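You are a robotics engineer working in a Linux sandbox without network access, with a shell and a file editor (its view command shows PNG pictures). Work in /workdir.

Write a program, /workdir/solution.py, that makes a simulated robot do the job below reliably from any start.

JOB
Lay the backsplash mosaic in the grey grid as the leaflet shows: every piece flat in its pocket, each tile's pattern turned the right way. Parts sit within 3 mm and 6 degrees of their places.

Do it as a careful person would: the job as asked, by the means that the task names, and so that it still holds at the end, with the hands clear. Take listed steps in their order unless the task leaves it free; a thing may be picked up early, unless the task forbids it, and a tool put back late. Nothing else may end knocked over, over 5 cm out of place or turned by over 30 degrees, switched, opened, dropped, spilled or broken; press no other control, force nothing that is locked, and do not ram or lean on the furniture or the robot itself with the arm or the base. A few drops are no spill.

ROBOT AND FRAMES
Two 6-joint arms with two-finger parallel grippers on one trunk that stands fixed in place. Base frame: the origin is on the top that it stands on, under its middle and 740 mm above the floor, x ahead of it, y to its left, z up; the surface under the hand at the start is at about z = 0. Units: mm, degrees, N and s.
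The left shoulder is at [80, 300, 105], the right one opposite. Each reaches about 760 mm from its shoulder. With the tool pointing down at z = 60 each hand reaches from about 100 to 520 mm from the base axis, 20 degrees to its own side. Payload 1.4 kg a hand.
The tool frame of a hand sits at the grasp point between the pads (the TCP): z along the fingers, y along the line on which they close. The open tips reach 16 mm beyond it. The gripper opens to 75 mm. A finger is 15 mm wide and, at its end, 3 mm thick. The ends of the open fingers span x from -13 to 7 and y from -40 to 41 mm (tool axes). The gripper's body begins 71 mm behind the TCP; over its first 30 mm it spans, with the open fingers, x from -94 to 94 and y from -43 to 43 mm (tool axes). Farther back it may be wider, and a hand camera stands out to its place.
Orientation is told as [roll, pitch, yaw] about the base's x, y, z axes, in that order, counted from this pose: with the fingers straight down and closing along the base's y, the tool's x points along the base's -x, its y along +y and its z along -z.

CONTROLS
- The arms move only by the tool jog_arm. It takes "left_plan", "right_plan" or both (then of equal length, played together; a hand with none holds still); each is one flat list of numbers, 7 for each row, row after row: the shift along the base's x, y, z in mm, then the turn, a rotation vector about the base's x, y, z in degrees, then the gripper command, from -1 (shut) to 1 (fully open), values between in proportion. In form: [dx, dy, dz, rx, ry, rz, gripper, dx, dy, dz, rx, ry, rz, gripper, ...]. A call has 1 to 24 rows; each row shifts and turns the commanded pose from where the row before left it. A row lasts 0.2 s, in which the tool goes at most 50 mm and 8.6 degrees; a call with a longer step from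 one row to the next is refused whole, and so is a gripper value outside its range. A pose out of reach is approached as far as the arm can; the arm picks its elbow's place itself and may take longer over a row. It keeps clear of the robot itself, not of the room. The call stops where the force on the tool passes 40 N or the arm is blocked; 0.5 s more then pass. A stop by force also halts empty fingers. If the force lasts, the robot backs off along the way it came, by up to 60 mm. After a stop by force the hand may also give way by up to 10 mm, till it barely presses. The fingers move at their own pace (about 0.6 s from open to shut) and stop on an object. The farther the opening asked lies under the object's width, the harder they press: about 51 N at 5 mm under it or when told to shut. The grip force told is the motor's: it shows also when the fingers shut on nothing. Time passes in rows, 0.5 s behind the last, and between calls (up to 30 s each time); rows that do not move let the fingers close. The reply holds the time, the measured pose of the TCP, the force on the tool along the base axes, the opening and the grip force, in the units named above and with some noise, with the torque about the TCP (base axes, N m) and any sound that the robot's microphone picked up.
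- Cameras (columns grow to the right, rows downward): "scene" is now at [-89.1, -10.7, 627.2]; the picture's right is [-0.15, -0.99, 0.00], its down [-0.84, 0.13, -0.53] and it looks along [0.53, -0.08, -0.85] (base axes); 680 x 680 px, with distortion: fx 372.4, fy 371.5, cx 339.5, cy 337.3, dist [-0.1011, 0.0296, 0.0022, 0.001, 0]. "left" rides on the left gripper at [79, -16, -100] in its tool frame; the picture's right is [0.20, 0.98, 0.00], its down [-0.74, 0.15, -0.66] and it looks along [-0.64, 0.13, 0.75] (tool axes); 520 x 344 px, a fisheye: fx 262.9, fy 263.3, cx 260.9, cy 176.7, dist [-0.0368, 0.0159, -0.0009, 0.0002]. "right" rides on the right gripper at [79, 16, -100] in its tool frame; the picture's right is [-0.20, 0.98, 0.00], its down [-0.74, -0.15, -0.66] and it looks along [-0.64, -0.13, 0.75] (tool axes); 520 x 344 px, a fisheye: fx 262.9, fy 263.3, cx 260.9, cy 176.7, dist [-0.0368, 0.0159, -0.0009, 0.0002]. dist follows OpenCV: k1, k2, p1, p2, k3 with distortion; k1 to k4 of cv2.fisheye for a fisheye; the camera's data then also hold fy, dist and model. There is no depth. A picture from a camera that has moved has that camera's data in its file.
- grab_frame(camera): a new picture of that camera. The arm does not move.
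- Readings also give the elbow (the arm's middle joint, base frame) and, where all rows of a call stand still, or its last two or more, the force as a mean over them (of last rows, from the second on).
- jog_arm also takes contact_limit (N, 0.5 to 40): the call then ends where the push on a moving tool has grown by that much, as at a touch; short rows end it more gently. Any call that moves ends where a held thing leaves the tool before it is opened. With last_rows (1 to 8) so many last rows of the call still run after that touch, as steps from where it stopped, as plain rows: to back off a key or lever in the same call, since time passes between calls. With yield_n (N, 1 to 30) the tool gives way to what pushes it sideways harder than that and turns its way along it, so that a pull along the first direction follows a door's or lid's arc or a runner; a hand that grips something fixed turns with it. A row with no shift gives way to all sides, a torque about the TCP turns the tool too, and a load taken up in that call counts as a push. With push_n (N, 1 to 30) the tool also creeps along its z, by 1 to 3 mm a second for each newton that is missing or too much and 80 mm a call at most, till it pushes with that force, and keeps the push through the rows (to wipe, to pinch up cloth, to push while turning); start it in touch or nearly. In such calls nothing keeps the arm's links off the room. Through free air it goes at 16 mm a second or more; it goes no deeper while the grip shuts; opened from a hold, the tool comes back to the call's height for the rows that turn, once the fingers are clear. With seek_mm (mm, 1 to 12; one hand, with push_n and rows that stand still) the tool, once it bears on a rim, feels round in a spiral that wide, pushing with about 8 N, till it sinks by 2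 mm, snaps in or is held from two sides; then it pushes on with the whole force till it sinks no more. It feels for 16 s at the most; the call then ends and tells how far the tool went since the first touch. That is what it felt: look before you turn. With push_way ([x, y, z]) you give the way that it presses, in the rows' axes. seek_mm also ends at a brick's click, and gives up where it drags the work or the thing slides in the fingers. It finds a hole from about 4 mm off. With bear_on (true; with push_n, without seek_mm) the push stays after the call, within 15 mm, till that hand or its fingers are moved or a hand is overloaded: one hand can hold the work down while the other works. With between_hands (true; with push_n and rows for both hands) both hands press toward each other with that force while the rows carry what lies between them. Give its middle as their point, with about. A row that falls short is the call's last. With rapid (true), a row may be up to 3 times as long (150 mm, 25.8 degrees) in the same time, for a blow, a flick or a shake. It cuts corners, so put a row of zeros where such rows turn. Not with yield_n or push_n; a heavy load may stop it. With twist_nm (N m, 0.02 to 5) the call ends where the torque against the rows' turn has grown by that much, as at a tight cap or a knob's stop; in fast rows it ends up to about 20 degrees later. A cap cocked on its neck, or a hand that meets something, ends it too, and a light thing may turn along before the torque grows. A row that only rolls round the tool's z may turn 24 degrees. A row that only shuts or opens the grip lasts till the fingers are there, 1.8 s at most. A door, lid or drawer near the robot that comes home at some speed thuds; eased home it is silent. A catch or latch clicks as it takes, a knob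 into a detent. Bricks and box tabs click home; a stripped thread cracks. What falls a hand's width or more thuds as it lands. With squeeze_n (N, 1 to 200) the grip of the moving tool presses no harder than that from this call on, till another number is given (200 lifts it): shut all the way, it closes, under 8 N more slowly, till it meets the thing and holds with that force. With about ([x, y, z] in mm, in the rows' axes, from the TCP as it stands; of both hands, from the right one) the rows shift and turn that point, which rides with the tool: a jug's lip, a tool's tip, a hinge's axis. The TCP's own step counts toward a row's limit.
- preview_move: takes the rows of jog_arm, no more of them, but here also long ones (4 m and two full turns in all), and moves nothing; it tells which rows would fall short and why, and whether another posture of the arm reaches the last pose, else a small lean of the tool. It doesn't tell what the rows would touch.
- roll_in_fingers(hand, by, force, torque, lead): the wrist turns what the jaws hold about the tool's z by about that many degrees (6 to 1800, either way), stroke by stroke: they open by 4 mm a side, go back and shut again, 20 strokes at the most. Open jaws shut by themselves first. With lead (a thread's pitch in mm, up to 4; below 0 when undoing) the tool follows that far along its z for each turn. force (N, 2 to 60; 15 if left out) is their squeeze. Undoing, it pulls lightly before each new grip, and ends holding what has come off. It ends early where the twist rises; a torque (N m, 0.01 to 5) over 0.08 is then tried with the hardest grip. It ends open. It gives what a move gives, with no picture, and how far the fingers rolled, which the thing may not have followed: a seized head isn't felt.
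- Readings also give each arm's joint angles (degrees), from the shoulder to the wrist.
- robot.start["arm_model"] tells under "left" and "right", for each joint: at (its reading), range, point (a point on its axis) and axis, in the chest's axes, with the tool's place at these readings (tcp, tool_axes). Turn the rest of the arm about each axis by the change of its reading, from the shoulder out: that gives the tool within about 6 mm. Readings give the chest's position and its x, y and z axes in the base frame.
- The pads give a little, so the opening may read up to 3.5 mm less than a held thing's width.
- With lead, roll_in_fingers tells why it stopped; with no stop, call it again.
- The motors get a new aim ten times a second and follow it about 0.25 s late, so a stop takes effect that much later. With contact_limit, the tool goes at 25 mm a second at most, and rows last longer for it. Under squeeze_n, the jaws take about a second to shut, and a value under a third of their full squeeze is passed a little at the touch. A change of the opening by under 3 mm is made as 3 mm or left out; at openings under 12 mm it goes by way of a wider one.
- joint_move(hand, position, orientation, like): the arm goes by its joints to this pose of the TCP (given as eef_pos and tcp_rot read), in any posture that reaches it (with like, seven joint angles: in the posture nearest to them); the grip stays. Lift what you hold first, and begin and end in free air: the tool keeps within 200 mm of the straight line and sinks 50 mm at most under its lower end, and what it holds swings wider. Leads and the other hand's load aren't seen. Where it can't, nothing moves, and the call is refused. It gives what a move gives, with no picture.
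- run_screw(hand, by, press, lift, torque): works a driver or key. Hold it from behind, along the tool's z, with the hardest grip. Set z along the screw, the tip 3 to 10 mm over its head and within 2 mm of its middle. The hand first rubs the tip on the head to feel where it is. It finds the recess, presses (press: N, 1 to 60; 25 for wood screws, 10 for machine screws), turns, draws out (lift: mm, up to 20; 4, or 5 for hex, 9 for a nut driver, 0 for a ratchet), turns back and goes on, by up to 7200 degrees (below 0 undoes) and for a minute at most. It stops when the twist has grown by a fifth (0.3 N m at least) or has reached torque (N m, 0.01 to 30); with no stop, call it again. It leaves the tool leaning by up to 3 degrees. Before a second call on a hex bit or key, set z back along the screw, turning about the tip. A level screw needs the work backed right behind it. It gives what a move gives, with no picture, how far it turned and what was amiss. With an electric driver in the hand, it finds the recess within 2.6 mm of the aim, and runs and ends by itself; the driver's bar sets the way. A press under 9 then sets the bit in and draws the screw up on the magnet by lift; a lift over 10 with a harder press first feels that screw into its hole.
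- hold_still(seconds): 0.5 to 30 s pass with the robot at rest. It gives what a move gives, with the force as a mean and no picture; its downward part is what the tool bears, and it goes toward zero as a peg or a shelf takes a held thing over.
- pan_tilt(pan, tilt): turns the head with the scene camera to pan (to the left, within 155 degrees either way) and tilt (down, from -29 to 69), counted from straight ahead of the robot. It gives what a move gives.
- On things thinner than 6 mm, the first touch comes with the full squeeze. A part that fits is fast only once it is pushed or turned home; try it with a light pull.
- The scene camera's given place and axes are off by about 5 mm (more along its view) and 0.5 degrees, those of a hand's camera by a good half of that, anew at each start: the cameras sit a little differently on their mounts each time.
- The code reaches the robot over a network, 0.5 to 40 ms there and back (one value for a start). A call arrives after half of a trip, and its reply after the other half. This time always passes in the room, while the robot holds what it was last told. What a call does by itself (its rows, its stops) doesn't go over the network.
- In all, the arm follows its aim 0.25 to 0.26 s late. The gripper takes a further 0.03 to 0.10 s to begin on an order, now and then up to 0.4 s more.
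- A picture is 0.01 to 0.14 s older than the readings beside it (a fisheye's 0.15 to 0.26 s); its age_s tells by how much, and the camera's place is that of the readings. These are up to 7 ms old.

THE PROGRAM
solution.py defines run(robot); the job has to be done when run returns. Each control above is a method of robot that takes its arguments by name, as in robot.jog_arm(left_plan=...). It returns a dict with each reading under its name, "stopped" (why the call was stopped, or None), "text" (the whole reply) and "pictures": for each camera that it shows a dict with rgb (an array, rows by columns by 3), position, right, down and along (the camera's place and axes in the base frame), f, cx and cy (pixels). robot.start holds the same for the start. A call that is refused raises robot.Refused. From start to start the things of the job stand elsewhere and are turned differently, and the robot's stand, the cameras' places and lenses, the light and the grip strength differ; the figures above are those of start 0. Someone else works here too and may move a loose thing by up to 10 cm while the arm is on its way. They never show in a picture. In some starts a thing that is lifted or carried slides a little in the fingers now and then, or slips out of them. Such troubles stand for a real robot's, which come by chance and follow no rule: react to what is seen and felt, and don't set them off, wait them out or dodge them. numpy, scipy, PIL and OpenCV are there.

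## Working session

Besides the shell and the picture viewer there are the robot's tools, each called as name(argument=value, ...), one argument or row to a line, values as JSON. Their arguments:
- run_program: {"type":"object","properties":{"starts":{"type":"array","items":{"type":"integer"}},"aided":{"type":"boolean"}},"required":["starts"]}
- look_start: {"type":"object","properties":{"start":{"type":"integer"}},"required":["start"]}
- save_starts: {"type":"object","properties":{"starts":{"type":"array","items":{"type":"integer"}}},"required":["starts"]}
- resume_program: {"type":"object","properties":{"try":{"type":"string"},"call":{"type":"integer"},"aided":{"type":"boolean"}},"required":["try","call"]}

Start 0 reads:
time_s: 0.0
left_eef_pos: [399.2, 296.1, 116.8]
left_tcp_rot: [-0.5, -0.3, 0.5]
left_ft_force: [0.3, -0.4, -0.2]
left_ft_torque: [-0.02, 0.0, 0.0]
left_finger_gap: 75.0
left_finger_force: 0.0
left_joint angles: [0.3, 24.5, 0.0, 76.4, 78.7, 89.5, 0.8]
left_elbow: [190.1, 299.1, 344.9]
right_eef_pos: [399.9, -297.0, 130.9]
right_tcp_rot: [0.5, -0.6, -0.6]
right_ft_force: [-0.7, 0.6, -0.8]
right_ft_torque: [0.0, 0.03, -0.01]
right_finger_gap: 75.0
right_finger_force: 0.1
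right_joint angles: [0.2, 24.8, 0.0, 72.9, 81.8, 89.5, 0.7]
right_elbow: [191.0, -299.9, 345.3]
chest position: [-0.1, -0.1, 105.0]
chest axes: [[1.0, 0.0, 0.0], [0.0, 1.0, 0.0], [0.0, 0.0, 1.0]]
head pan, tilt: [-8.7, 57.7]
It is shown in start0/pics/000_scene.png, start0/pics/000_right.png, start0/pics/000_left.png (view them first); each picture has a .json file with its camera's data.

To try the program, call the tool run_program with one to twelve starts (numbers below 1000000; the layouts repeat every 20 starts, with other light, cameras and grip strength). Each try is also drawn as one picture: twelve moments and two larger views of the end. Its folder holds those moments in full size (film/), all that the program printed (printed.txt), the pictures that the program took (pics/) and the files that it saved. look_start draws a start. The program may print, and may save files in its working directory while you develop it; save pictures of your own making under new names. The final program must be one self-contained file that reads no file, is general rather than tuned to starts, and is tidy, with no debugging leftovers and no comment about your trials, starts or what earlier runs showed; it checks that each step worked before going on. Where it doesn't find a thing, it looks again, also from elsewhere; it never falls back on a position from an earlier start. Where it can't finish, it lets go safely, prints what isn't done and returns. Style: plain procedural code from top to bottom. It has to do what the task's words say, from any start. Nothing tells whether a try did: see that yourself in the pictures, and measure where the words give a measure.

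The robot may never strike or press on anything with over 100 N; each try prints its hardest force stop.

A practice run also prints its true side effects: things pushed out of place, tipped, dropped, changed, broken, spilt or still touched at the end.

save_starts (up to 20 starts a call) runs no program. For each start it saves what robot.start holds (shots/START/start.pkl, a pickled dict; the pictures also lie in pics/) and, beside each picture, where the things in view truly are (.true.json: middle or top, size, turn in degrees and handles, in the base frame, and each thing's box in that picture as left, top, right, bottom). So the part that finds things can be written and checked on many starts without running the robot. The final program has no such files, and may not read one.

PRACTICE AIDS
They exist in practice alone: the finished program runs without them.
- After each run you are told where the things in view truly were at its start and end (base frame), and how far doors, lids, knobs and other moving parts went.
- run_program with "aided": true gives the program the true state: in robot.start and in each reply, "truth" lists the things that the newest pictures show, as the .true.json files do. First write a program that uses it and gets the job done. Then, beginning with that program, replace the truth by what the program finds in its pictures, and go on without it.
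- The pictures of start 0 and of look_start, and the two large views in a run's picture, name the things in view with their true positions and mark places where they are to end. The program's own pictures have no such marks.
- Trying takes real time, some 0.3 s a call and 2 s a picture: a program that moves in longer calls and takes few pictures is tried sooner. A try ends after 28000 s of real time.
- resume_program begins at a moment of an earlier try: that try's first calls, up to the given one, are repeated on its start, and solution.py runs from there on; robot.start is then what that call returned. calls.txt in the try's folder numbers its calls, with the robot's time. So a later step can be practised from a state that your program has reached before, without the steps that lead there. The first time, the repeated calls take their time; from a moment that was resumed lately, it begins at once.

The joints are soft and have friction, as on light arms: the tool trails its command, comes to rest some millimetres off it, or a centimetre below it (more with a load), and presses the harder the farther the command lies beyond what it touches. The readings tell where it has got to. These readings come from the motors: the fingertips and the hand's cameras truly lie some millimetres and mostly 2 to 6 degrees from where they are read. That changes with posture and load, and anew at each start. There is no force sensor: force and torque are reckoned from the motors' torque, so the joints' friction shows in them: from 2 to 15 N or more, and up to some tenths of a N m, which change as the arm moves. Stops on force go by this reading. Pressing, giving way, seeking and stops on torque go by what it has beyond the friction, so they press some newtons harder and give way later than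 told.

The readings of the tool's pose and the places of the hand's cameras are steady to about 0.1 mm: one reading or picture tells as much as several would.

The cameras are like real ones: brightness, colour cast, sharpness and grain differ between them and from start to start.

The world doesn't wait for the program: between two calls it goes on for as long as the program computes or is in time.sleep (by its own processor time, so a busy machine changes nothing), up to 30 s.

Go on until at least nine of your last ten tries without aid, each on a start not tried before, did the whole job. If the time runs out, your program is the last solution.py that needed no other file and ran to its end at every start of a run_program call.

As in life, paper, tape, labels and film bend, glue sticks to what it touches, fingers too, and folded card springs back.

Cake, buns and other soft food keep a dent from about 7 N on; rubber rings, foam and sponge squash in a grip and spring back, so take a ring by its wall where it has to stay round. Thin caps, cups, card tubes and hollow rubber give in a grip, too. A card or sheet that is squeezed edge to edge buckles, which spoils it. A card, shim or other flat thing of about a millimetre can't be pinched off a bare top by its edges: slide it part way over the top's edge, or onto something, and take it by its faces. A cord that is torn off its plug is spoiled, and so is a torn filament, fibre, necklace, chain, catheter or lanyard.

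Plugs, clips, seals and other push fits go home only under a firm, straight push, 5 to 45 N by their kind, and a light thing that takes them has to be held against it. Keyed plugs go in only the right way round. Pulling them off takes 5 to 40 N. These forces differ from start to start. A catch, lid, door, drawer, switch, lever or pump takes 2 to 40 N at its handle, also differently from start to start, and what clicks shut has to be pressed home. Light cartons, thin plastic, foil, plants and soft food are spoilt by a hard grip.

```bash
cd /workdir && ls -laR . | head -50 && cat start0/pics/*.json; nproc; free -g; python3 -c "import cv2, scipy, numpy; print(cv2.__version__, scipy.__version__, numpy.__version__)"
```

```text
.:
total 16
drwxr-xr-x  4 agent agent 4096 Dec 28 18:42 .
drwxr-xr-x 22 root  root  4096 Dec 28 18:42 ..
drwxr-xr-x  2 agent agent 4096 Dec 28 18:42 pics
drwxr-xr-x  3 agent agent 4096 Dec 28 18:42 start0

./pics:
total 8
drwxr-xr-x 2 agent agent 4096 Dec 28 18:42 .
drwxr-xr-x 4 agent agent 4096 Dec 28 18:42 ..

./start0:
total 12
drwxr-xr-x 3 agent agent 4096 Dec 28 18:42 .
drwxr-xr-x 4 agent agent 4096 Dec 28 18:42 ..
drwxr-xr-x 2 agent agent 4096 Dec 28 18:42 pics

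./start0/pics:
total 1188
drwxr-xr-x 2 agent agent   4096 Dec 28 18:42 .
drwxr-xr-x 3 agent agent   4096 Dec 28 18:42 ..
-rw-r--r-- 1 agent agent    271 Jan  1  1970 000_left.json
-rw-r--r-- 1 agent agent 257343 Jan  1  1970 000_left.png
-rw-r--r-- 1 agent agent    271 Jan  1  1970 000_right.json
-rw-r--r-- 1 agent agent 263758 Jan  1  1970 000_right.png
-rw-r--r-- 1 agent agent    272 Jan  1  1970 000_scene.json
-rw-r--r-- 1 agent agent 671491 Jan  1  1970 000_scene.png
{"position": [319.0, 280.8, 216.3], "right": [-0.2107, 0.9775, -0.0091], "down": [0.7328, 0.1642, 0.6603], "along": [0.647, 0.1325, -0.7509], "f": 262.9, "cx": 260.9, "cy": 176.7, "fy": 263.3, "dist": [-0.0368, 0.0159, -0.0009, 0.0002], "model": "fisheye", "age_s": 0.22}{"position": [320.6, -280.7, 229.2], "right": [0.2132, 0.9769, 0.0112], "down": [0.73, -0.1669, 0.6628], "along": [0.6494, -0.1331, -0.7487], "f": 262.9, "cx": 260.9, "cy": 176.7, "fy": 263.3, "dist": [-0.0368, 0.0159, -0.0009, 0.0002], "model": "fisheye", "age_s": 0.21}{"position": [-89.1, -10.7, 627.2], "right": [-0.1504, -0.9886, 0.0], "down": [-0.836, 0.1272, -0.5338], "along": [0.5278, -0.0803, -0.8456], "f": 372.4, "cx": 339.5, "cy": 337.3, "fy": 371.5, "dist": [-0.1011, 0.0296, 0.0022, 0.001, 0], "model": "radial", "age_s": 0.039}2
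               total        used        free      shared  buff/cache   available
Mem:               3           0           3           0           0           3
Swap:              0           0           0
4.12.0 1.16.1 2.3.5
```

View /workdir/start0/pics/000_scene.png

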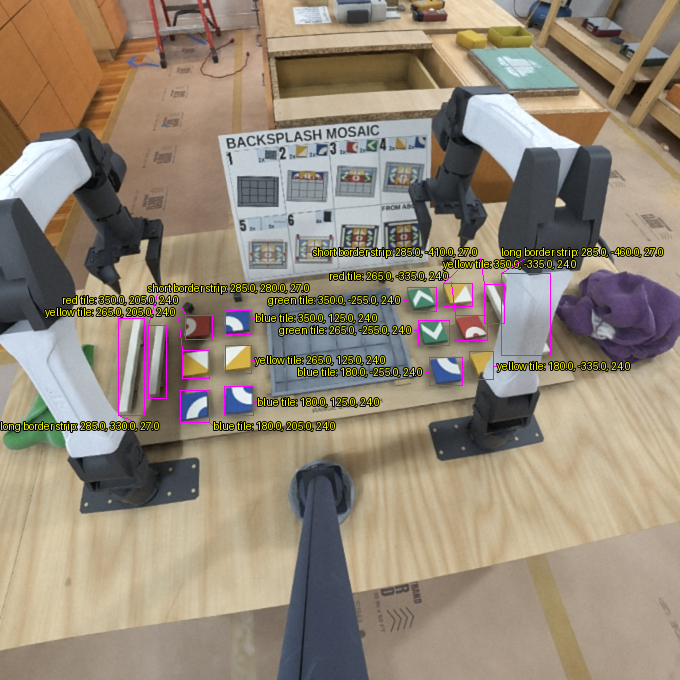

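View /workdir/start0/pics/000_right.png

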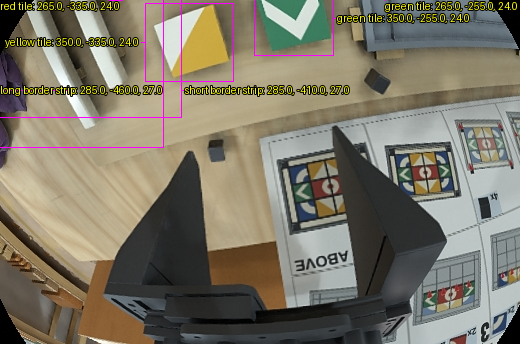

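View /workdir/start0/pics/000_left.png

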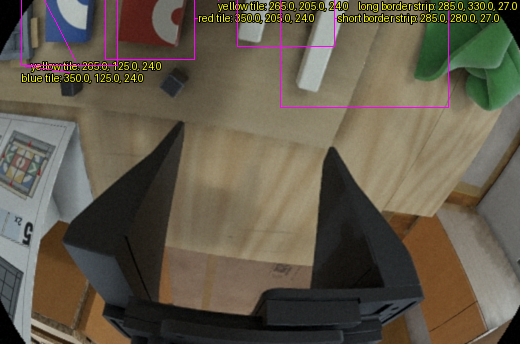

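save_starts(
  starts=[0,1,2,3,4,5,6,7,8,9,10,11,12,13,14,15,16,17,18,19],
)

```text
shots/0: start.pkl, pics/000_scene.true.json, pics/000_right.true.json, pics/000_left.true.json
shots/1: start.pkl, pics/000_scene.true.json, pics/000_right.true.json, pics/000_left.true.json
shots/2: start.pkl, pics/000_scene.true.json, pics/000_right.true.json, pics/000_left.true.json
shots/3: start.pkl, pics/000_scene.true.json, pics/000_right.true.json, pics/000_left.true.json
shots/4: start.pkl, pics/000_scene.true.json, pics/000_right.true.json, pics/000_left.true.json
shots/5: start.pkl, pics/000_scene.true.json, pics/000_right.true.json, pics/000_left.true.json
shots/6: start.pkl, pics/000_scene.true.json, pics/000_right.true.json, pics/000_left.true.json
shots/7: start.pkl, pics/000_scene.true.json, pics/000_right.true.json, pics/000_left.true.json
shots/8: start.pkl, pics/000_scene.true.json, pics/000_right.true.json, pics/000_left.true.json
shots/9: start.pkl, pics/000_scene.true.json, pics/000_right.true.json, pics/000_left.true.json
shots/10: start.pkl, pics/000_scene.true.json, pics/000_right.true.json, pics/000_left.true.json
shots/11: start.pkl, pics/000_scene.true.json, pics/000_right.true.json, pics/000_left.true.json
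shots/12: start.pkl, pics/000_scene.true.json, pics/000_right.true.json, pics/000_left.true.json
shots/13: start.pkl, pics/000_scene.true.json, pics/000_right.true.json, pics/000_left.true.json
shots/14: start.pkl, pics/000_scene.true.json, pics/000_right.true.json, pics/000_left.true.json
shots/15: start.pkl, pics/000_scene.true.json, pics/000_right.true.json, pics/000_left.true.json
shots/16: start.pkl, pics/000_scene.true.json, pics/000_right.true.json, pics/000_left.true.json
shots/17: start.pkl, pics/000_scene.true.json, pics/000_right.true.json, pics/000_left.true.json
shots/18: start.pkl, pics/000_scene.true.json, pics/000_right.true.json, pics/000_left.true.json
shots/19: start.pkl, pics/000_scene.true.json, pics/000_right.true.json, pics/000_left.true.json
```

look_start(
  start=1,
)

```text
time_s: 0.0
left_eef_pos: [399.5, 296.8, 124.6]
left_tcp_rot: [-0.4, -0.4, 0.4]
left_ft_force: [-0.4, -1.0, 0.2]
left_ft_torque: [-0.02, 0.0, 0.01]
left_finger_gap: 75.1
left_finger_force: 0.0
left_joint angles: [0.3, 24.7, 0.0, 74.4, 80.4, 89.6, 0.7]
left_elbow: [190.0, 299.0, 345.0]
right_eef_pos: [398.9, -297.0, 130.8]
right_tcp_rot: [0.4, -0.3, -0.4]
right_ft_force: [-0.3, -0.1, 0.3]
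right_ft_torque: [0.02, 0.01, 0.01]
right_finger_gap: 75.1
right_finger_force: 0.1
right_joint angles: [0.2, 24.8, 0.0, 72.9, 82.0, 89.6, 0.6]
right_elbow: [191.1, -298.9, 345.0]
chest position: [0.1, 0.1, 105.0]
chest axes: [[1.0, 0.0, 0.0], [0.0, 1.0, 0.0], [0.0, 0.0, 1.0]]
head pan, tilt: [-17.1, 51.4]
pictures: runs/002_start1/pics/000_scene.png, runs/002_start1/pics/000_right.png, runs/002_start1/pics/000_left.png
```

```bash
cd /workdir && ls -R shots/0 runs; python3 -c "
import json
d=json.load(open('shots/0/pics/000_scene.true.json'))
print(type(d))
for x in (d if isinstance(d,list) else d.items()): print(x)
"; python3 -c "
import pickle
d=pickle.load(open('shots/0/start.pkl','rb'))
for k,v in d.items():
    if k=='pictures':
        for c,p in v.items(): print(c,{a:(b if a!='rgb' else b.shape) for a,b in p.items()})
    else: print(k,':',v)
"
```

```text
runs:
002_start1

runs/002_start1:
pics

runs/002_start1/pics:
000_left.json
000_left.png
000_right.json
000_right.png
000_scene.json
000_scene.png

shots/0:
pics
start.pkl

shots/0/pics:
000_left.json
000_left.png
000_left.true.json
000_right.json
000_right.png
000_right.true.json
000_scene.json
000_scene.png
000_scene.true.json
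<class 'dict'>
('time_s', 0.0)
('things', [{'name': 'blue tile', 'centre': [180.0, 125.0, 24.0], 'size': [48.0, 48.0, 10.0], 'yaw': -93.0, 'tilt': 0, 'foot_top_z': [19.0, 29.0], 'box': [224, 386, 253, 415]}, {'name': 'yellow tile', 'centre': [180.0, -335.0, 24.0], 'size': [48.0, 48.0, 10.0], 'yaw': -178.0, 'tilt': 0, 'foot_top_z': [19.0, 29.0], 'box': [469, 351, 493, 379]}, {'name': 'yellow tile', 'centre': [265.0, 205.0, 24.0], 'size': [48.0, 48.0, 10.0], 'yaw': -89.0, 'tilt': 0, 'foot_top_z': [19.0, 29.0], 'box': [182, 350, 209, 378]}, {'name': 'blue tile', 'centre': [180.0, -255.0, 24.0], 'size': [48.0, 48.0, 10.0], 'yaw': -92.0, 'tilt': 0, 'foot_top_z': [19.0, 29.0], 'box': [429, 357, 462, 385]}, {'name': 'green tile', 'centre': [350.0, -255.0, 24.0], 'size': [48.0, 48.0, 10.0], 'yaw': -87.0, 'tilt': 0, 'foot_top_z': [19.0, 29.0], 'box': [407, 287, 436, 311]}, {'name': 'red tile', 'centre': [265.0, -335.0, 24.0], 'size': [48.0, 48.0, 10.0], 'yaw': 93.0, 'tilt': 0, 'foot_top_z': [19.0, 29.0], 'box': [455, 315, 487, 340]}, {'name': 'red tile', 'centre': [350.0, 205.0, 24.0], 'size': [48.0, 48.0, 10.0], 'yaw': -2.0, 'tilt': 0, 'foot_top_z': [19.0, 29.0], 'box': [185, 315, 212, 339]}, {'name': 'green tile', 'centre': [265.0, -255.0, 24.0], 'size': [48.0, 48.0, 10.0], 'yaw': 89.0, 'tilt': 0, 'foot_top_z': [19.0, 29.0], 'box': [418, 320, 449, 345]}, {'name': 'blue tile', 'centre': [180.0, 205.0, 24.0], 'size': [48.0, 48.0, 10.0], 'yaw': -177.0, 'tilt': 0, 'foot_top_z': [19.0, 29.0], 'box': [180, 390, 209, 422]}, {'name': 'yellow tile', 'centre': [265.0, 125.0, 24.0], 'size': [48.0, 48.0, 10.0], 'yaw': -1.0, 'tilt': 0, 'foot_top_z': [19.0, 29.0], 'box': [225, 345, 251, 373]}, {'name': 'yellow tile', 'centre': [350.0, -335.0, 24.0], 'size': [48.0, 48.0, 10.0], 'yaw': 179.0,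 'tilt': 0, 'foot_top_z': [19.0, 29.0], 'box': [443, 283, 472, 306]}, {'name': 'blue tile', 'centre': [350.0, 125.0, 24.0], 'size': [48.0, 48.0, 10.0], 'yaw': 88.0, 'tilt': 0, 'foot_top_z': [19.0, 29.0], 'box': [225, 310, 251, 334]}, {'name': 'long border strip', 'centre': [285.0, 330.0, 27.0], 'size': [204.0, 16.0, 15.0], 'yaw': 0.0, 'tilt': 0, 'foot_top_z': [19.0, 34.0], 'box': [118, 318, 144, 415]}, {'name': 'short border strip', 'centre': [285.0, 280.0, 27.0], 'size': [152.0, 16.0, 15.0], 'yaw': 0.0, 'tilt': 0, 'foot_top_z': [19.0, 34.0], 'box': [148, 325, 166, 398]}, {'name': 'long border strip', 'centre': [285.0, -460.0, 27.0], 'size': [204.0, 16.0, 15.0], 'yaw': 0.0, 'tilt': 0, 'foot_top_z': [19.0, 34.0], 'box': [501, 273, 550, 355]}, {'name': 'short border strip', 'centre': [285.0, -410.0, 27.0], 'size': [152.0, 16.0, 15.0], 'yaw': 0.0, 'tilt': 0, 'foot_top_z': [19.0, 34.0], 'box': [484, 284, 504, 323]}])
stopped : None
text : time_s: 0.0
left_eef_pos: [399.2, 296.1, 116.8]
left_tcp_rot: [-0.5, -0.3, 0.5]
left_ft_force: [0.3, -0.4, -0.2]
left_ft_torque: [-0.02, 0.0, 0.0]
left_finger_gap: 75.0
left_finger_force: 0.0
left_joint angles: [0.3, 24.5, 0.0, 76.4, 78.7, 89.5, 0.8]
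left_elbow: [190.1, 299.1, 344.9]
right_eef_pos: [399.9, -297.0, 130.9]
right_tcp_rot: [0.5, -0.6, -0.6]
right_ft_force: [-0.7, 0.6, -0.8]
right_ft_torque: [0.0, 0.03, -0.01]
right_finger_gap: 75.0
right_finger_force: 0.1
right_joint angles: [0.2, 24.8, 0.0, 72.9, 81.8, 89.5, 0.7]
right_elbow: [191.0, -299.9, 345.3]
chest position: [-0.1, -0.1, 105.0]
chest axes: [[1.0, 0.0, 0.0], [0.0, 1.0, 0.0], [0.0, 0.0, 1.0]]
head pan, tilt: [-8.7, 57.7]
time_s : 0.0
left_eef_pos : [399.2, 296.1, 116.8]
left_tcp_rot : [-0.5, -0.3, 0.5]
left_ft_force : [0.3, -0.4, -0.2]
left_ft_torque : [-0.02, 0.0, 0.0]
left_finger_gap : 75.0
left_finger_force : 0.0
left_joint angles : [0.3, 24.5, 0.0, 76.4, 78.7, 89.5, 0.8]
left_elbow : [190.1, 299.1, 344.9]
right_eef_pos : [399.9, -297.0, 130.9]
right_tcp_rot : [0.5, -0.6, -0.6]
right_ft_force : [-0.7, 0.6, -0.8]
right_ft_torque : [0.0, 0.03, -0.01]
right_finger_gap : 75.0
right_finger_force : 0.1
right_joint angles : [0.2, 24.8, 0.0, 72.9, 81.8, 89.5, 0.7]
right_elbow : [191.0, -299.9, 345.3]
chest position : [-0.1, -0.1, 105.0]
chest axes : [[1.0, 0.0, 0.0], [0.0, 1.0, 0.0], [0.0, 0.0, 1.0]]
head pan, tilt : [-8.7, 57.7]
scene {'position': array([-89.1, -10.7, 627.2]), 'right': array([-0.1504, -0.9886,  0.    ]), 'down': array([-0.836 ,  0.1272, -0.5338]), 'along': array([ 0.5278, -0.0803, -0.8456]), 'f': 372.4, 'cx': 339.5, 'cy': 337.3, 'fy': 371.5, 'dist': array([-0.1011,  0.0296,  0.0022,  0.001 ,  0.    ]), 'model': 'radial', 'age_s': 0.039, 'rgb': (680, 680, 3)}
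right {'position': array([ 320.6, -280.7,  229.2]), 'right': array([0.2132, 0.9769, 0.0112]), 'down': array([ 0.73  , -0.1669,  0.6628]), 'along': array([ 0.6494, -0.1331, -0.7487]), 'f': 262.9, 'cx': 260.9, 'cy': 176.7, 'fy': 263.3, 'dist': array([-0.0368,  0.0159, -0.0009,  0.0002]), 'model': 'fisheye', 'age_s': 0.21, 'rgb': (344, 520, 3)}
left {'position': array([319. , 280.8, 216.3]), 'right': array([-0.2107,  0.9775, -0.0091]), 'down': array([0.7328, 0.1642, 0.6603]), 'along': array([ 0.647 ,  0.1325, -0.7509]), 'f': 262.9, 'cx': 260.9, 'cy': 176.7, 'fy': 263.3, 'dist': array([-0.0368,  0.0159, -0.0009,  0.0002]), 'model': 'fisheye', 'age_s': 0.22, 'rgb': (344, 520, 3)}
arm_model : {'left': {'at': [0.31, 24.53, 0.0, 76.45, 78.67, 89.48, 0.82], 'range': [[-148.0, 173.0], [-88.0, 118.0], [0.0, 0.0], [2.0, 175.0], [-88.0, 88.0], [2.0, 178.0], [-118.0, 118.0]], 'point': [[60.0, 300.0, -40.9], [80.0, 299.9, 0.0], [80.0, 299.9, 0.0], [189.6, 299.3, 240.2], [441.6, 297.9, 252.4], [481.5, 297.8, 178.7], [442.2, 297.6, 143.1]], 'axis': [[0.0, 0.0, -1.0], [0.0053, 1.0, 0.0], [0.0, 0.0, 0.0], [0.0053, 1.0, 0.0], [0.0053, 1.0, 0.0], [1.0, -0.0053, 0.0061], [-0.0061, 0.0091, 0.9999]], 'slides': [False, False, False, False, False, False, False], 'tcp': [399.0, 296.1, 11.9], 'tool_axes': [[-0.9999, -0.009, -0.006], [-0.0089, 0.9999, -0.0091], [0.0061, -0.0091, -0.9999]]}, 'right': {'at': [0.18, 24.76, 0.0, 72.9, 81.77, 89.54, 0.74], 'range': [[-148.0, 173.0], [-88.0, 118.0], [0.0, 0.0], [2.0, 175.0], [-88.0, 88.0], [2.0, 178.0], [-118.0, 118.0]], 'point': [[60.0, -300.0, -40.9], [80.0, -299.9, 0.0], [80.0, -299.9, 0.0], [190.6, -299.6, 239.8], [441.4, -298.8, 266.5], [481.6, -298.7, 192.9], [442.5, -298.5, 157.3]], 'axis': [[0.0, 0.0, 1.0], [-0.0032, 1.0, 0.0], [0.0, 0.0, 0.0], [-0.0032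, 1.0, 0.0], [-0.0032, 1.0, 0.0], [-0.9999, -0.0032, -0.0098], [0.0098, 0.0081, -0.9999]], 'slides': [False, False, False, False, False, False, False], 'tcp': [399.8, -297.0, 25.8], 'tool_axes': [[-0.9999, 0.0098, -0.0097], [0.0097, 0.9999, 0.0082], [0.0098, 0.0081, -0.9999]]}}
```

View /workdir/runs/002_start1/pics/000_scene.png

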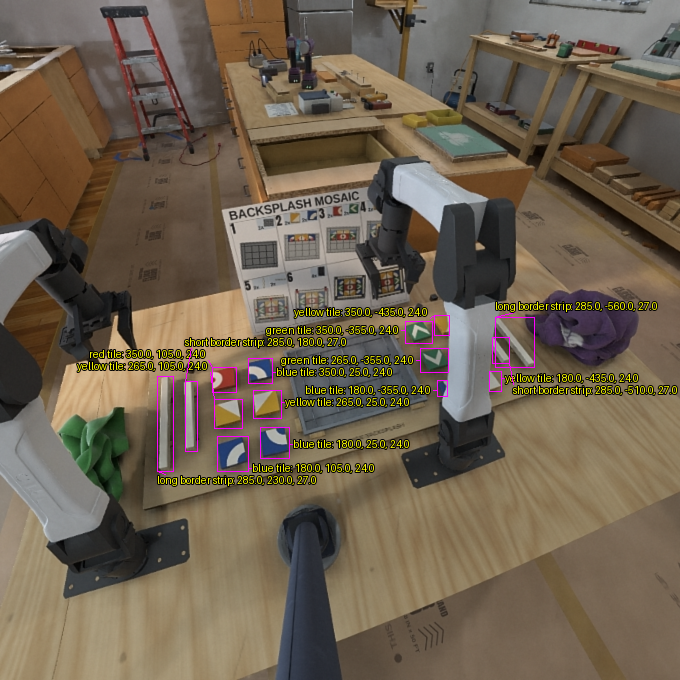

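```bash
cd /workdir && python3 -c "
import json
for s in range(20):
    seen={}
    for c in ['scene','left','right']:
        d=json.load(open(f'shots/{s}/pics/000_{c}.true.json'))
        for t in d['things']:
            seen[(t['name'],tuple(t['centre']))]=t
    print('---',s, len(seen))
    print('; '.join(f\"{k[0][:7]} {k[1][0]:.0f},{k[1][1]:.0f},{k[1][2]:.0f} y{t['yaw']:.0f}\" for k,t in sorted(seen.items(),key=lambda kv:(-kv[0][1][1],kv[0][1][0]))))
"
python3 -c "
from PIL import Image
for g in range(5):
    im=Image.new('RGB',(1360,1360))
    for i in range(4):
        im.paste(Image.open(f'shots/{g*4+i}/pics/000_scene.png'),((i%2)*680,(i//2)*680))
    im.save(f'pics/sheet{g}.png')
"
```

```text
--- 0 16
long bo 285,330,27 y0; short b 285,280,27 y0; blue ti 180,205,24 y-177; yellow  265,205,24 y-89; red til 350,205,24 y-2; blue ti 180,125,24 y-93; yellow  265,125,24 y-1; blue ti 350,125,24 y88; blue ti 180,-255,24 y-92; green t 265,-255,24 y89; green t 350,-255,24 y-87; yellow  180,-335,24 y-178; red til 265,-335,24 y93; yellow  350,-335,24 y179; short b 285,-410,27 y0; long bo 285,-460,27 y0
--- 1 16
long bo 285,230,27 y0; short b 285,180,27 y0; blue ti 180,105,24 y-177; yellow  265,105,24 y-89; red til 350,105,24 y-2; blue ti 180,25,24 y-93; yellow  265,25,24 y-1; blue ti 350,25,24 y88; blue ti 180,-355,24 y-92; green t 265,-355,24 y89; green t 350,-355,24 y-87; yellow  180,-435,24 y-178; red til 265,-435,24 y93; yellow  350,-435,24 y179; short b 285,-510,27 y0; long bo 285,-560,27 y0
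--- 2 16
long bo 335,280,27 y0; short b 335,230,27 y0; blue ti 230,155,24 y-177; yellow  315,155,24 y-89; red til 400,155,24 y-2; blue ti 230,75,24 y-93; yellow  315,75,24 y-1; blue ti 400,75,24 y88; blue ti 230,-305,24 y-92; green t 315,-305,24 y89; green t 400,-305,24 y-87; yellow  230,-385,24 y-178; red til 315,-385,24 y93; yellow  400,-385,24 y179; short b 335,-460,27 y0; long bo 335,-510,27 y0
--- 3 16
long bo 285,280,27 y0; short b 285,230,27 y0; blue ti 180,155,24 y-177; yellow  265,155,24 y-89; red til 350,155,24 y-2; blue ti 180,75,24 y-93; yellow  265,75,24 y-1; blue ti 350,75,24 y88; blue ti 180,-305,24 y-92; green t 265,-305,24 y89; green t 350,-305,24 y-87; yellow  180,-385,24 y-178; red til 265,-385,24 y93; yellow  350,-385,24 y179; short b 285,-460,27 y0; long bo 285,-510,27 y0
--- 4 16
long bo 285,230,27 y0; short b 285,180,27 y0; blue ti 180,105,24 y-177; yellow  265,105,24 y-89; red til 350,105,24 y-2; blue ti 180,25,24 y-93; yellow  265,25,24 y-1; blue ti 350,25,24 y88; blue ti 180,-355,24 y-92; green t 265,-355,24 y89; green t 350,-355,24 y-87; yellow  180,-435,24 y-178; red til 265,-435,24 y93; yellow  350,-435,24 y179; short b 285,-510,27 y0; long bo 285,-560,27 y0
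--- 5 16
long bo 335,280,27 y0; short b 335,230,27 y0; blue ti 230,155,24 y-177; yellow  315,155,24 y-89; red til 400,155,24 y-2; blue ti 230,75,24 y-93; yellow  315,75,24 y-1; blue ti 400,75,24 y88; blue ti 230,-305,24 y-92; green t 315,-305,24 y89; green t 400,-305,24 y-87; yellow  230,-385,24 y-178; red til 315,-385,24 y93; yellow  400,-385,24 y179; short b 335,-460,27 y0; long bo 335,-510,27 y0
--- 6 16
long bo 285,280,27 y0; short b 285,230,27 y0; blue ti 180,155,24 y-177; yellow  265,155,24 y-89; red til 350,155,24 y-2; blue ti 180,75,24 y-93; yellow  265,75,24 y-1; blue ti 350,75,24 y88; blue ti 180,-305,24 y-92; green t 265,-305,24 y89; green t 350,-305,24 y-87; yellow  180,-385,24 y-178; red til 265,-385,24 y93; yellow  350,-385,24 y179; short b 285,-460,27 y0; long bo 285,-510,27 y0
--- 7 16
long bo 285,280,27 y0; short b 285,230,27 y0; blue ti 180,155,24 y-177; yellow  265,155,24 y-89; red til 350,155,24 y-2; blue ti 180,75,24 y-93; yellow  265,75,24 y-1; blue ti 350,75,24 y88; corner  431,27,22 y136; blue ti 180,-305,24 y-92; green t 265,-305,24 y89; green t 350,-305,24 y-87; red til 265,-385,24 y93; yellow  350,-385,24 y179; short b 285,-460,27 y0; long bo 285,-510,27 y0
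--- 8 16
long bo 335,280,27 y0; short b 335,230,27 y0; blue ti 230,155,24 y-177; yellow  315,155,24 y-89; red til 400,155,24 y-2; blue ti 230,75,24 y-93; yellow  315,75,24 y-1; blue ti 400,75,24 y88; blue ti 230,-305,24 y-92; green t 315,-305,24 y89; green t 400,-305,24 y-87; yellow  230,-385,24 y-178; red til 315,-385,24 y93; yellow  400,-385,24 y179; short b 335,-460,27 y0; long bo 335,-510,27 y0
--- 9 16
long bo 285,330,27 y0; short b 285,280,27 y0; blue ti 180,205,24 y-177; yellow  265,205,24 y-89; red til 350,205,24 y-2; blue ti 180,125,24 y-93; yellow  265,125,24 y-1; blue ti 350,125,24 y88; blue ti 180,-255,24 y-92; green t 265,-255,24 y89; green t 350,-255,24 y-87; yellow  180,-335,24 y-178; red til 265,-335,24 y93; yellow  350,-335,24 y179; short b 285,-410,27 y0; long bo 285,-460,27 y0
--- 10 16
long bo 335,280,27 y0; short b 335,230,27 y0; blue ti 230,155,24 y-177; yellow  315,155,24 y-89; red til 400,155,24 y-2; blue ti 230,75,24 y-93; yellow  315,75,24 y-1; blue ti 400,75,24 y88; blue ti 230,-305,24 y-92; green t 315,-305,24 y89; green t 400,-305,24 y-87; yellow  230,-385,24 y-178; red til 315,-385,24 y93; yellow  400,-385,24 y179; short b 335,-460,27 y0; long bo 335,-510,27 y0
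--- 11 16
long bo 285,230,27 y0; short b 285,180,27 y0; blue ti 180,105,24 y-177; yellow  265,105,24 y-89; red til 350,105,24 y-2; blue ti 180,25,24 y-93; yellow  265,25,24 y-1; blue ti 350,25,24 y88; blue ti 180,-355,24 y-92; green t 265,-355,24 y89; green t 350,-355,24 y-87; yellow  180,-435,24 y-178; red til 265,-435,24 y93; yellow  350,-435,24 y179; short b 285,-510,27 y0; long bo 285,-560,27 y0
--- 12 16
long bo 335,280,27 y0; short b 335,230,27 y0; blue ti 230,155,24 y-177; yellow  315,155,24 y-89; red til 400,155,24 y-2; blue ti 230,75,24 y-93; yellow  315,75,24 y-1; blue ti 400,75,24 y88; blue ti 230,-305,24 y-92; green t 315,-305,24 y89; green t 400,-305,24 y-87; yellow  230,-385,24 y-178; red til 315,-385,24 y93; yellow  400,-385,24 y179; short b 335,-460,27 y0; long bo 335,-510,27 y0
--- 13 16
long bo 285,330,27 y0; short b 285,280,27 y0; blue ti 180,205,24 y-177; yellow  265,205,24 y-89; red til 350,205,24 y-2; blue ti 180,125,24 y-93; yellow  265,125,24 y-1; blue ti 350,125,24 y88; blue ti 180,-255,24 y-92; green t 265,-255,24 y89; green t 350,-255,24 y-87; yellow  180,-335,24 y-178; red til 265,-335,24 y93; yellow  350,-335,24 y179; short b 285,-410,27 y0; long bo 285,-460,27 y0
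--- 14 16
long bo 285,280,27 y0; short b 285,230,27 y0; blue ti 180,155,24 y-177; yellow  265,155,24 y-89; red til 350,155,24 y-2; blue ti 180,75,24 y-93; yellow  265,75,24 y-1; blue ti 350,75,24 y88; corner  422,36,22 y-98; blue ti 180,-305,24 y-92; green t 265,-305,24 y89; green t 350,-305,24 y-87; red til 265,-385,24 y93; yellow  350,-385,24 y179; short b 285,-460,27 y0; long bo 285,-510,27 y0
--- 15 16
long bo 335,280,27 y0; short b 335,230,27 y0; blue ti 230,155,24 y-177; yellow  315,155,24 y-89; red til 400,155,24 y-2; blue ti 230,75,24 y-93; yellow  315,75,24 y-1; blue ti 400,75,24 y88; blue ti 230,-305,24 y-92; green t 315,-305,24 y89; green t 400,-305,24 y-87; yellow  230,-385,24 y-178; red til 315,-385,24 y93; yellow  400,-385,24 y179; short b 335,-460,27 y0; long bo 335,-510,27 y0
--- 16 16
long bo 335,280,27 y0; short b 335,230,27 y0; blue ti 230,155,24 y-177; yellow  315,155,24 y-89; red til 400,155,24 y-2; blue ti 230,75,24 y-93; yellow  315,75,24 y-1; blue ti 400,75,24 y88; blue ti 230,-305,24 y-92; green t 315,-305,24 y89; green t 400,-305,24 y-87; yellow  230,-385,24 y-178; red til 315,-385,24 y93; yellow  400,-385,24 y179; short b 335,-460,27 y0; long bo 335,-510,27 y0
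--- 17 16
long bo 335,280,27 y0; short b 335,230,27 y0; blue ti 230,155,24 y-177; yellow  315,155,24 y-89; red til 400,155,24 y-2; blue ti 230,75,24 y-93; yellow  315,75,24 y-1; blue ti 400,75,24 y88; blue ti 230,-305,24 y-92; green t 315,-305,24 y89; green t 400,-305,24 y-87; yellow  230,-385,24 y-178; red til 315,-385,24 y93; yellow  400,-385,24 y179; short b 335,-460,27 y0; long bo 335,-510,27 y0
--- 18 16
long bo 335,280,27 y0; short b 335,230,27 y0; blue ti 230,155,24 y-177; yellow  315,155,24 y-89; red til 400,155,24 y-2; blue ti 230,75,24 y-93; yellow  315,75,24 y-1; blue ti 400,75,24 y88; blue ti 230,-305,24 y-92; green t 315,-305,24 y89; green t 400,-305,24 y-87; yellow  230,-385,24 y-178; red til 315,-385,24 y93; yellow  400,-385,24 y179; short b 335,-460,27 y0; long bo 335,-510,27 y0
--- 19 16
long bo 285,230,27 y0; short b 285,180,27 y0; blue ti 180,105,24 y-177; yellow  265,105,24 y-89; red til 350,105,24 y-2; blue ti 180,25,24 y-93; yellow  265,25,24 y-1; blue ti 350,25,24 y88; blue ti 180,-355,24 y-92; green t 265,-355,24 y89; green t 350,-355,24 y-87; yellow  180,-435,24 y-178; red til 265,-435,24 y93; yellow  350,-435,24 y179; short b 285,-510,27 y0; long bo 285,-560,27 y0
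```

View /workdir/pics/sheet0.png

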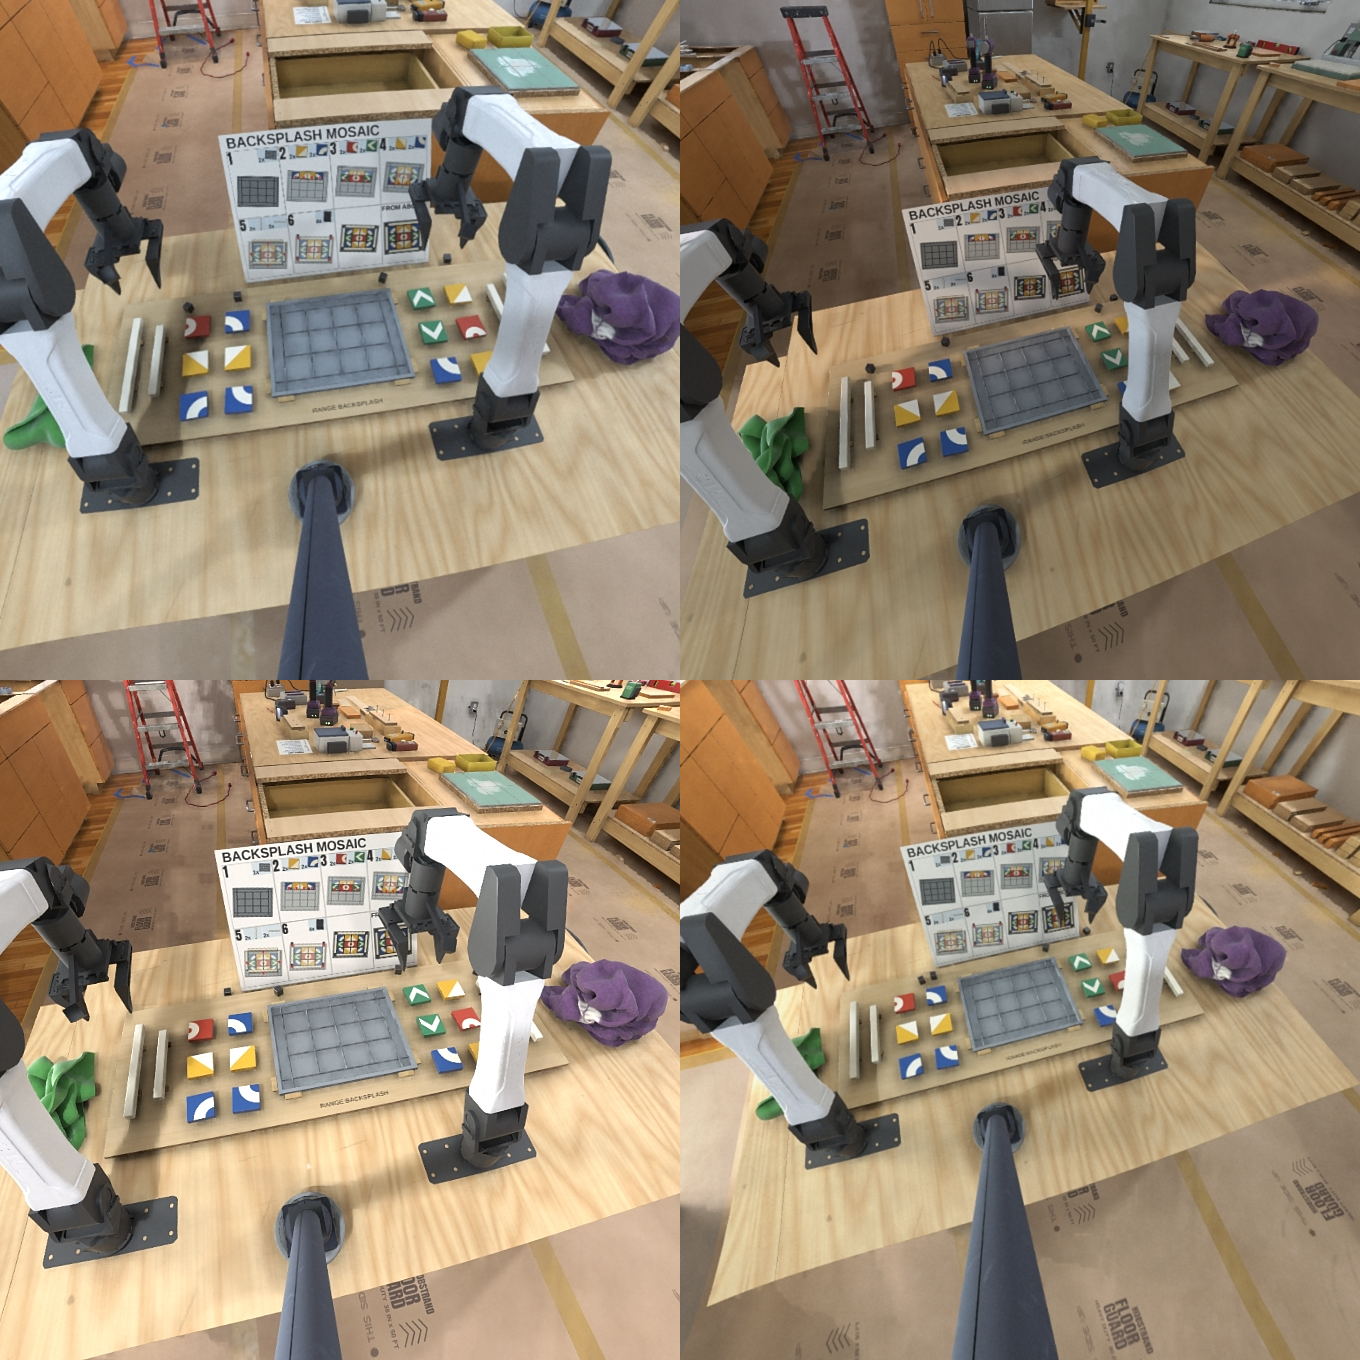

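```bash
cd /workdir && python3 -c "
from PIL import Image
a=Image.open('shots/0/pics/000_scene.png').crop((210,110,450,290)).resize((1200,900),Image.LANCZOS)
a.save('pics/z1.png')
a=Image.open('shots/2/pics/000_scene.png').crop((100,280,580,480)).resize((1440,600),Image.LANCZOS)
a.save('pics/z2.png')
im=Image.new('RGB',(1560,1376))
for i,s in enumerate([0,1,2,3,5,7]):
    for j,c in enumerate(['left','right']):
        k=i*2+j
        im.paste(Image.open(f'shots/{s}/pics/000_{c}.png').rotate(180),((k%3)*520,(k//3)*344))
im.save('pics/z3.png')
"; grep -h -A22 corner shots/7/pics/*.true.json | head -40
```

```text
{"time_s": 0.0, "things": [{"name": "blue tile", "centre": [180.0, 75.0, 24.0], "size": [48.0, 48.0, 10.0], "yaw": -93.0, "tilt": 0, "foot_top_z": [19.0, 29.0]}, {"name": "yellow tile", "centre": [265.0, 155.0, 24.0], "size": [48.0, 48.0, 10.0], "yaw": -89.0, "tilt": 0, "foot_top_z": [19.0, 29.0], "box": [62, -103, 159, -39]}, {"name": "blue tile", "centre": [180.0, -305.0, 24.0], "size": [48.0, 48.0, 10.0], "yaw": -92.0, "tilt": 0, "foot_top_z": [19.0, 29.0]}, {"name": "green tile", "centre": [350.0, -305.0, 24.0], "size": [48.0, 48.0, 10.0], "yaw": -87.0, "tilt": 0, "foot_top_z": [19.0, 29.0]}, {"name": "red tile", "centre": [265.0, -385.0, 24.0], "size": [48.0, 48.0, 10.0], "yaw": 93.0, "tilt": 0, "foot_top_z": [19.0, 29.0]}, {"name": "red tile", "centre": [350.0, 155.0, 24.0], "size": [48.0, 48.0, 10.0], "yaw": -2.0, "tilt": 0, "foot_top_z": [19.0, 29.0], "box": [53, -43, 149, 56]}, {"name": "green tile", "centre": [265.0, -305.0, 24.0], "size": [48.0, 48.0, 10.0], "yaw": 89.0, "tilt": 0, "foot_top_z": [19.0, 29.0]}, {"name": "blue tile", "centre": [180.0, 155.0, 24.0], "size": [48.0, 48.0, 10.0], "yaw": -177.0, "tilt": 0, "foot_top_z": [19.0, 29.0]}, {"name":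 "yellow tile", "centre": [265.0, 75.0, 24.0], "size": [48.0, 48.0, 10.0], "yaw": -1.0, "tilt": 0, "foot_top_z": [19.0, 29.0], "box": [30, -69, 65, -43]}, {"name": "yellow tile", "centre": [350.0, -385.0, 24.0], "size": [48.0, 48.0, 10.0], "yaw": 179.0, "tilt": 0, "foot_top_z": [19.0, 29.0]}, {"name": "blue tile", "centre": [350.0, 75.0, 24.0], "size": [48.0, 48.0, 10.0], "yaw": 88.0, "tilt": 0, "foot_top_z": [19.0, 29.0], "box": [-12, -48, 88, 65]}, {"name": "long border strip", "centre": [285.0, 280.0, 27.0], "size": [204.0, 16.0, 15.0], "yaw": 0.0, "tilt": 0, "foot_top_z": [19.0, 34.0], "box": [235, -115, 354, 76]}, {"name": "short border strip", "centre": [285.0, 230.0, 27.0], "size": [152.0, 16.0, 15.0], "yaw": 0.0, "tilt": 0, "foot_top_z": [19.0, 34.0], "box": [171, -115, 234, 30]}, {"name": "long border strip", "centre": [285.0, -510.0, 27.0], "size": [204.0, 16.0, 15.0], "yaw": 0.0, "tilt": 0, "foot_top_z": [19.0, 34.0]}, {"name": "short border strip", "centre": [285.0, -460.0, 27.0], "size": [152.0, 16.0, 15.0], "yaw": 0.0, "tilt": 0, "foot_top_z": [19.0, 34.0]}, {"name": "corner tile", "centre": [431.0, 27.0, 22.0], "size": [16.0, 16.0, 19.0], "yaw": 136.0, "tilt": 0, "foot_top_z": [12.0, 31.0], "box": [5, 67, 30, 98]}]}
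--
{"time_s": 0.0, "things": [{"name": "blue tile", "centre": [180.0, 75.0, 24.0], "size": [48.0, 48.0, 10.0], "yaw": -93.0, "tilt": 0, "foot_top_z": [19.0, 29.0]}, {"name": "yellow tile", "centre": [265.0, 155.0, 24.0], "size": [48.0, 48.0, 10.0], "yaw": -89.0, "tilt": 0, "foot_top_z": [19.0, 29.0]}, {"name": "blue tile", "centre": [180.0, -305.0, 24.0], "size": [48.0, 48.0, 10.0], "yaw": -92.0, "tilt": 0, "foot_top_z": [19.0, 29.0]}, {"name": "green tile", "centre": [350.0, -305.0, 24.0], "size": [48.0, 48.0, 10.0], "yaw": -87.0, "tilt": 0, "foot_top_z": [19.0, 29.0], "box": [185, -13, 274, 64]}, {"name": "red tile", "centre": [265.0, -385.0, 24.0], "size": [48.0, 48.0, 10.0], "yaw": 93.0, "tilt": 0, "foot_top_z": [19.0, 29.0], "box": [42, -87, 167, 25]}, {"name": "red tile", "centre": [350.0, 155.0, 24.0], "size": [48.0, 48.0, 10.0], "yaw": -2.0, "tilt": 0, "foot_top_z": [19.0, 29.0]}, {"name": "green tile", "centre": [265.0, -305.0, 24.0], "size": [48.0, 48.0, 10.0], "yaw": 89.0, "tilt": 0, "foot_top_z": [19.0, 29.0], "box": [135, -115, 250, -29]}, {"name": "blue tile", "centre": [180.0, 155.0, 24.0], "size": [48.0, 48.0, 10.0], "yaw": -177.0, "tilt": 0, "foot_top_z": [19.0, 29.0]}, {"name": "yellow tile", "centre": [265.0, 75.0, 24.0], "size": [48.0, 48.0, 10.0], "yaw": -1.0, "tilt": 0, "foot_top_z": [19.0, 29.0]}, {"name": "yellow tile", "centre": [350.0, -385.0, 24.0], "size": [48.0, 48.0, 10.0], "yaw": 179.0, "tilt": 0, "foot_top_z": [19.0, 29.0], "box": [95, 15, 184, 95]}, {"name": "blue tile", "centre": [350.0, 75.0, 24.0], "size": [48.0, 48.0, 10.0], "yaw": 88.0, "tilt": 0, "foot_top_z": [19.0, 29.0]}, {"name": "long border strip", "centre": [285.0, 280.0, 27.0], "size": [204.0, 16.0, 15.0], "yaw": 0.0, "tilt": 0, "foot_top_z": [19.0, 34.0]}, {"name": "short border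 strip", "centre": [285.0, 230.0, 27.0], "size": [152.0, 16.0, 15.0], "yaw": 0.0, "tilt": 0, "foot_top_z": [19.0, 34.0]}, {"name": "long border strip", "centre": [285.0, -510.0, 27.0], "size": [204.0, 16.0, 15.0], "yaw": 0.0, "tilt": 0, "foot_top_z": [19.0, 34.0], "box": [-30, -51, 117, 151]}, {"name": "short border strip", "centre": [285.0, -460.0, 27.0], "size": [152.0, 16.0, 15.0], "yaw": 0.0, "tilt": 0, "foot_top_z": [19.0, 34.0], "box": [-28, -94, 150, 128]}, {"name": "corner tile", "centre": [431.0, 27.0, 22.0], "size": [16.0, 16.0, 19.0], "yaw": 136.0, "tilt": 0, "foot_top_z": [12.0, 31.0], "box": [508, 64, 530, 92]}]}
--
{"time_s": 0.0, "things": [{"name": "blue tile", "centre": [180.0, 75.0, 24.0], "size": [48.0, 48.0, 10.0], "yaw": -93.0, "tilt": 0, "foot_top_z": [19.0, 29.0], "box": [254, 353, 280, 380]}, {"name": "yellow tile", "centre": [265.0, 155.0, 24.0], "size": [48.0, 48.0, 10.0], "yaw": -89.0, "tilt": 0, "foot_top_z": [19.0, 29.0], "box": [213, 325, 239, 351]}, {"name": "blue tile", "centre": [180.0, -305.0, 24.0], "size": [48.0, 48.0, 10.0], "yaw": -92.0, "tilt": 0, "foot_top_z": [19.0, 29.0], "box": [428, 318, 454, 342]}, {"name": "green tile", "centre": [350.0, -305.0, 24.0], "size": [48.0, 48.0, 10.0], "yaw": -87.0, "tilt": 0, "foot_top_z": [19.0, 29.0], "box": [402, 259, 428, 280]}, {"name": "red tile", "centre": [265.0, -385.0, 24.0], "size": [48.0, 48.0, 10.0], "yaw": 93.0, "tilt": 0, "foot_top_z": [19.0, 29.0], "box": [445, 281, 469, 303]}, {"name": "red tile", "centre": [350.0, 155.0, 24.0], "size": [48.0, 48.0, 10.0], "yaw": -2.0, "tilt": 0, "foot_top_z": [19.0, 29.0], "box": [212, 295, 235, 317]}, {"name": "green tile", "centre": [265.0, -305.0, 24.0], "size": [48.0, 48.0, 10.0], "yaw": 89.0, "tilt": 0, "foot_top_z": [19.0, 29.0], "box": [414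, 287, 441, 309]}, {"name": "blue tile", "centre": [180.0, 155.0, 24.0], "size": [48.0, 48.0, 10.0], "yaw": -177.0, "tilt": 0, "foot_top_z": [19.0, 29.0], "box": [215, 360, 242, 389]}, {"name": "yellow tile", "centre": [265.0, 75.0, 24.0], "size": [48.0, 48.0, 10.0], "yaw": -1.0, "tilt": 0, "foot_top_z": [19.0, 29.0], "box": [250, 319, 275, 343]}, {"name": "yellow tile", "centre": [350.0, -385.0, 24.0], "size": [48.0, 48.0, 10.0], "yaw": 179.0, "tilt": 0, "foot_top_z": [19.0, 29.0], "box": [433, 255, 458, 275]}, {"name": "blue tile", "centre": [350.0, 75.0, 24.0], "size": [48.0, 48.0, 10.0], "yaw": 88.0, "tilt": 0, "foot_top_z": [19.0, 29.0], "box": [246, 288, 270, 310]}, {"name": "long border strip", "centre": [285.0, 280.0, 27.0], "size": [204.0, 16.0, 15.0], "yaw": 0.0, "tilt": 0, "foot_top_z": [19.0, 34.0], "box": [162, 301, 173, 386]}, {"name": "short border strip", "centre": [285.0, 230.0, 27.0], "size": [152.0, 16.0, 15.0], "yaw": 0.0, "tilt": 0, "foot_top_z": [19.0, 34.0], "box": [186, 306, 196, 369]}, {"name": "long border strip", "centre": [285.0, -510.0, 27.0], "size": [204.0, 16.0, 15.0], "yaw": 0.0, "tilt": 0, "foot_top_z": [19.0, 34.0], "box": [510, 287, 526, 313]}, {"name": "short border strip", "centre": [285.0, -460.0, 27.0], "size": [152.0, 16.0, 15.0], "yaw": 0.0, "tilt": 0, "foot_top_z": [19.0, 34.0], "box": [468, 254, 474, 267]}, {"name": "corner tile", "centre": [431.0, 27.0, 22.0], "size": [16.0, 16.0, 19.0], "yaw": 136.0, "tilt": 0, "foot_top_z": [12.0, 31.0], "box": [269, 264, 279, 274]}]}
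```

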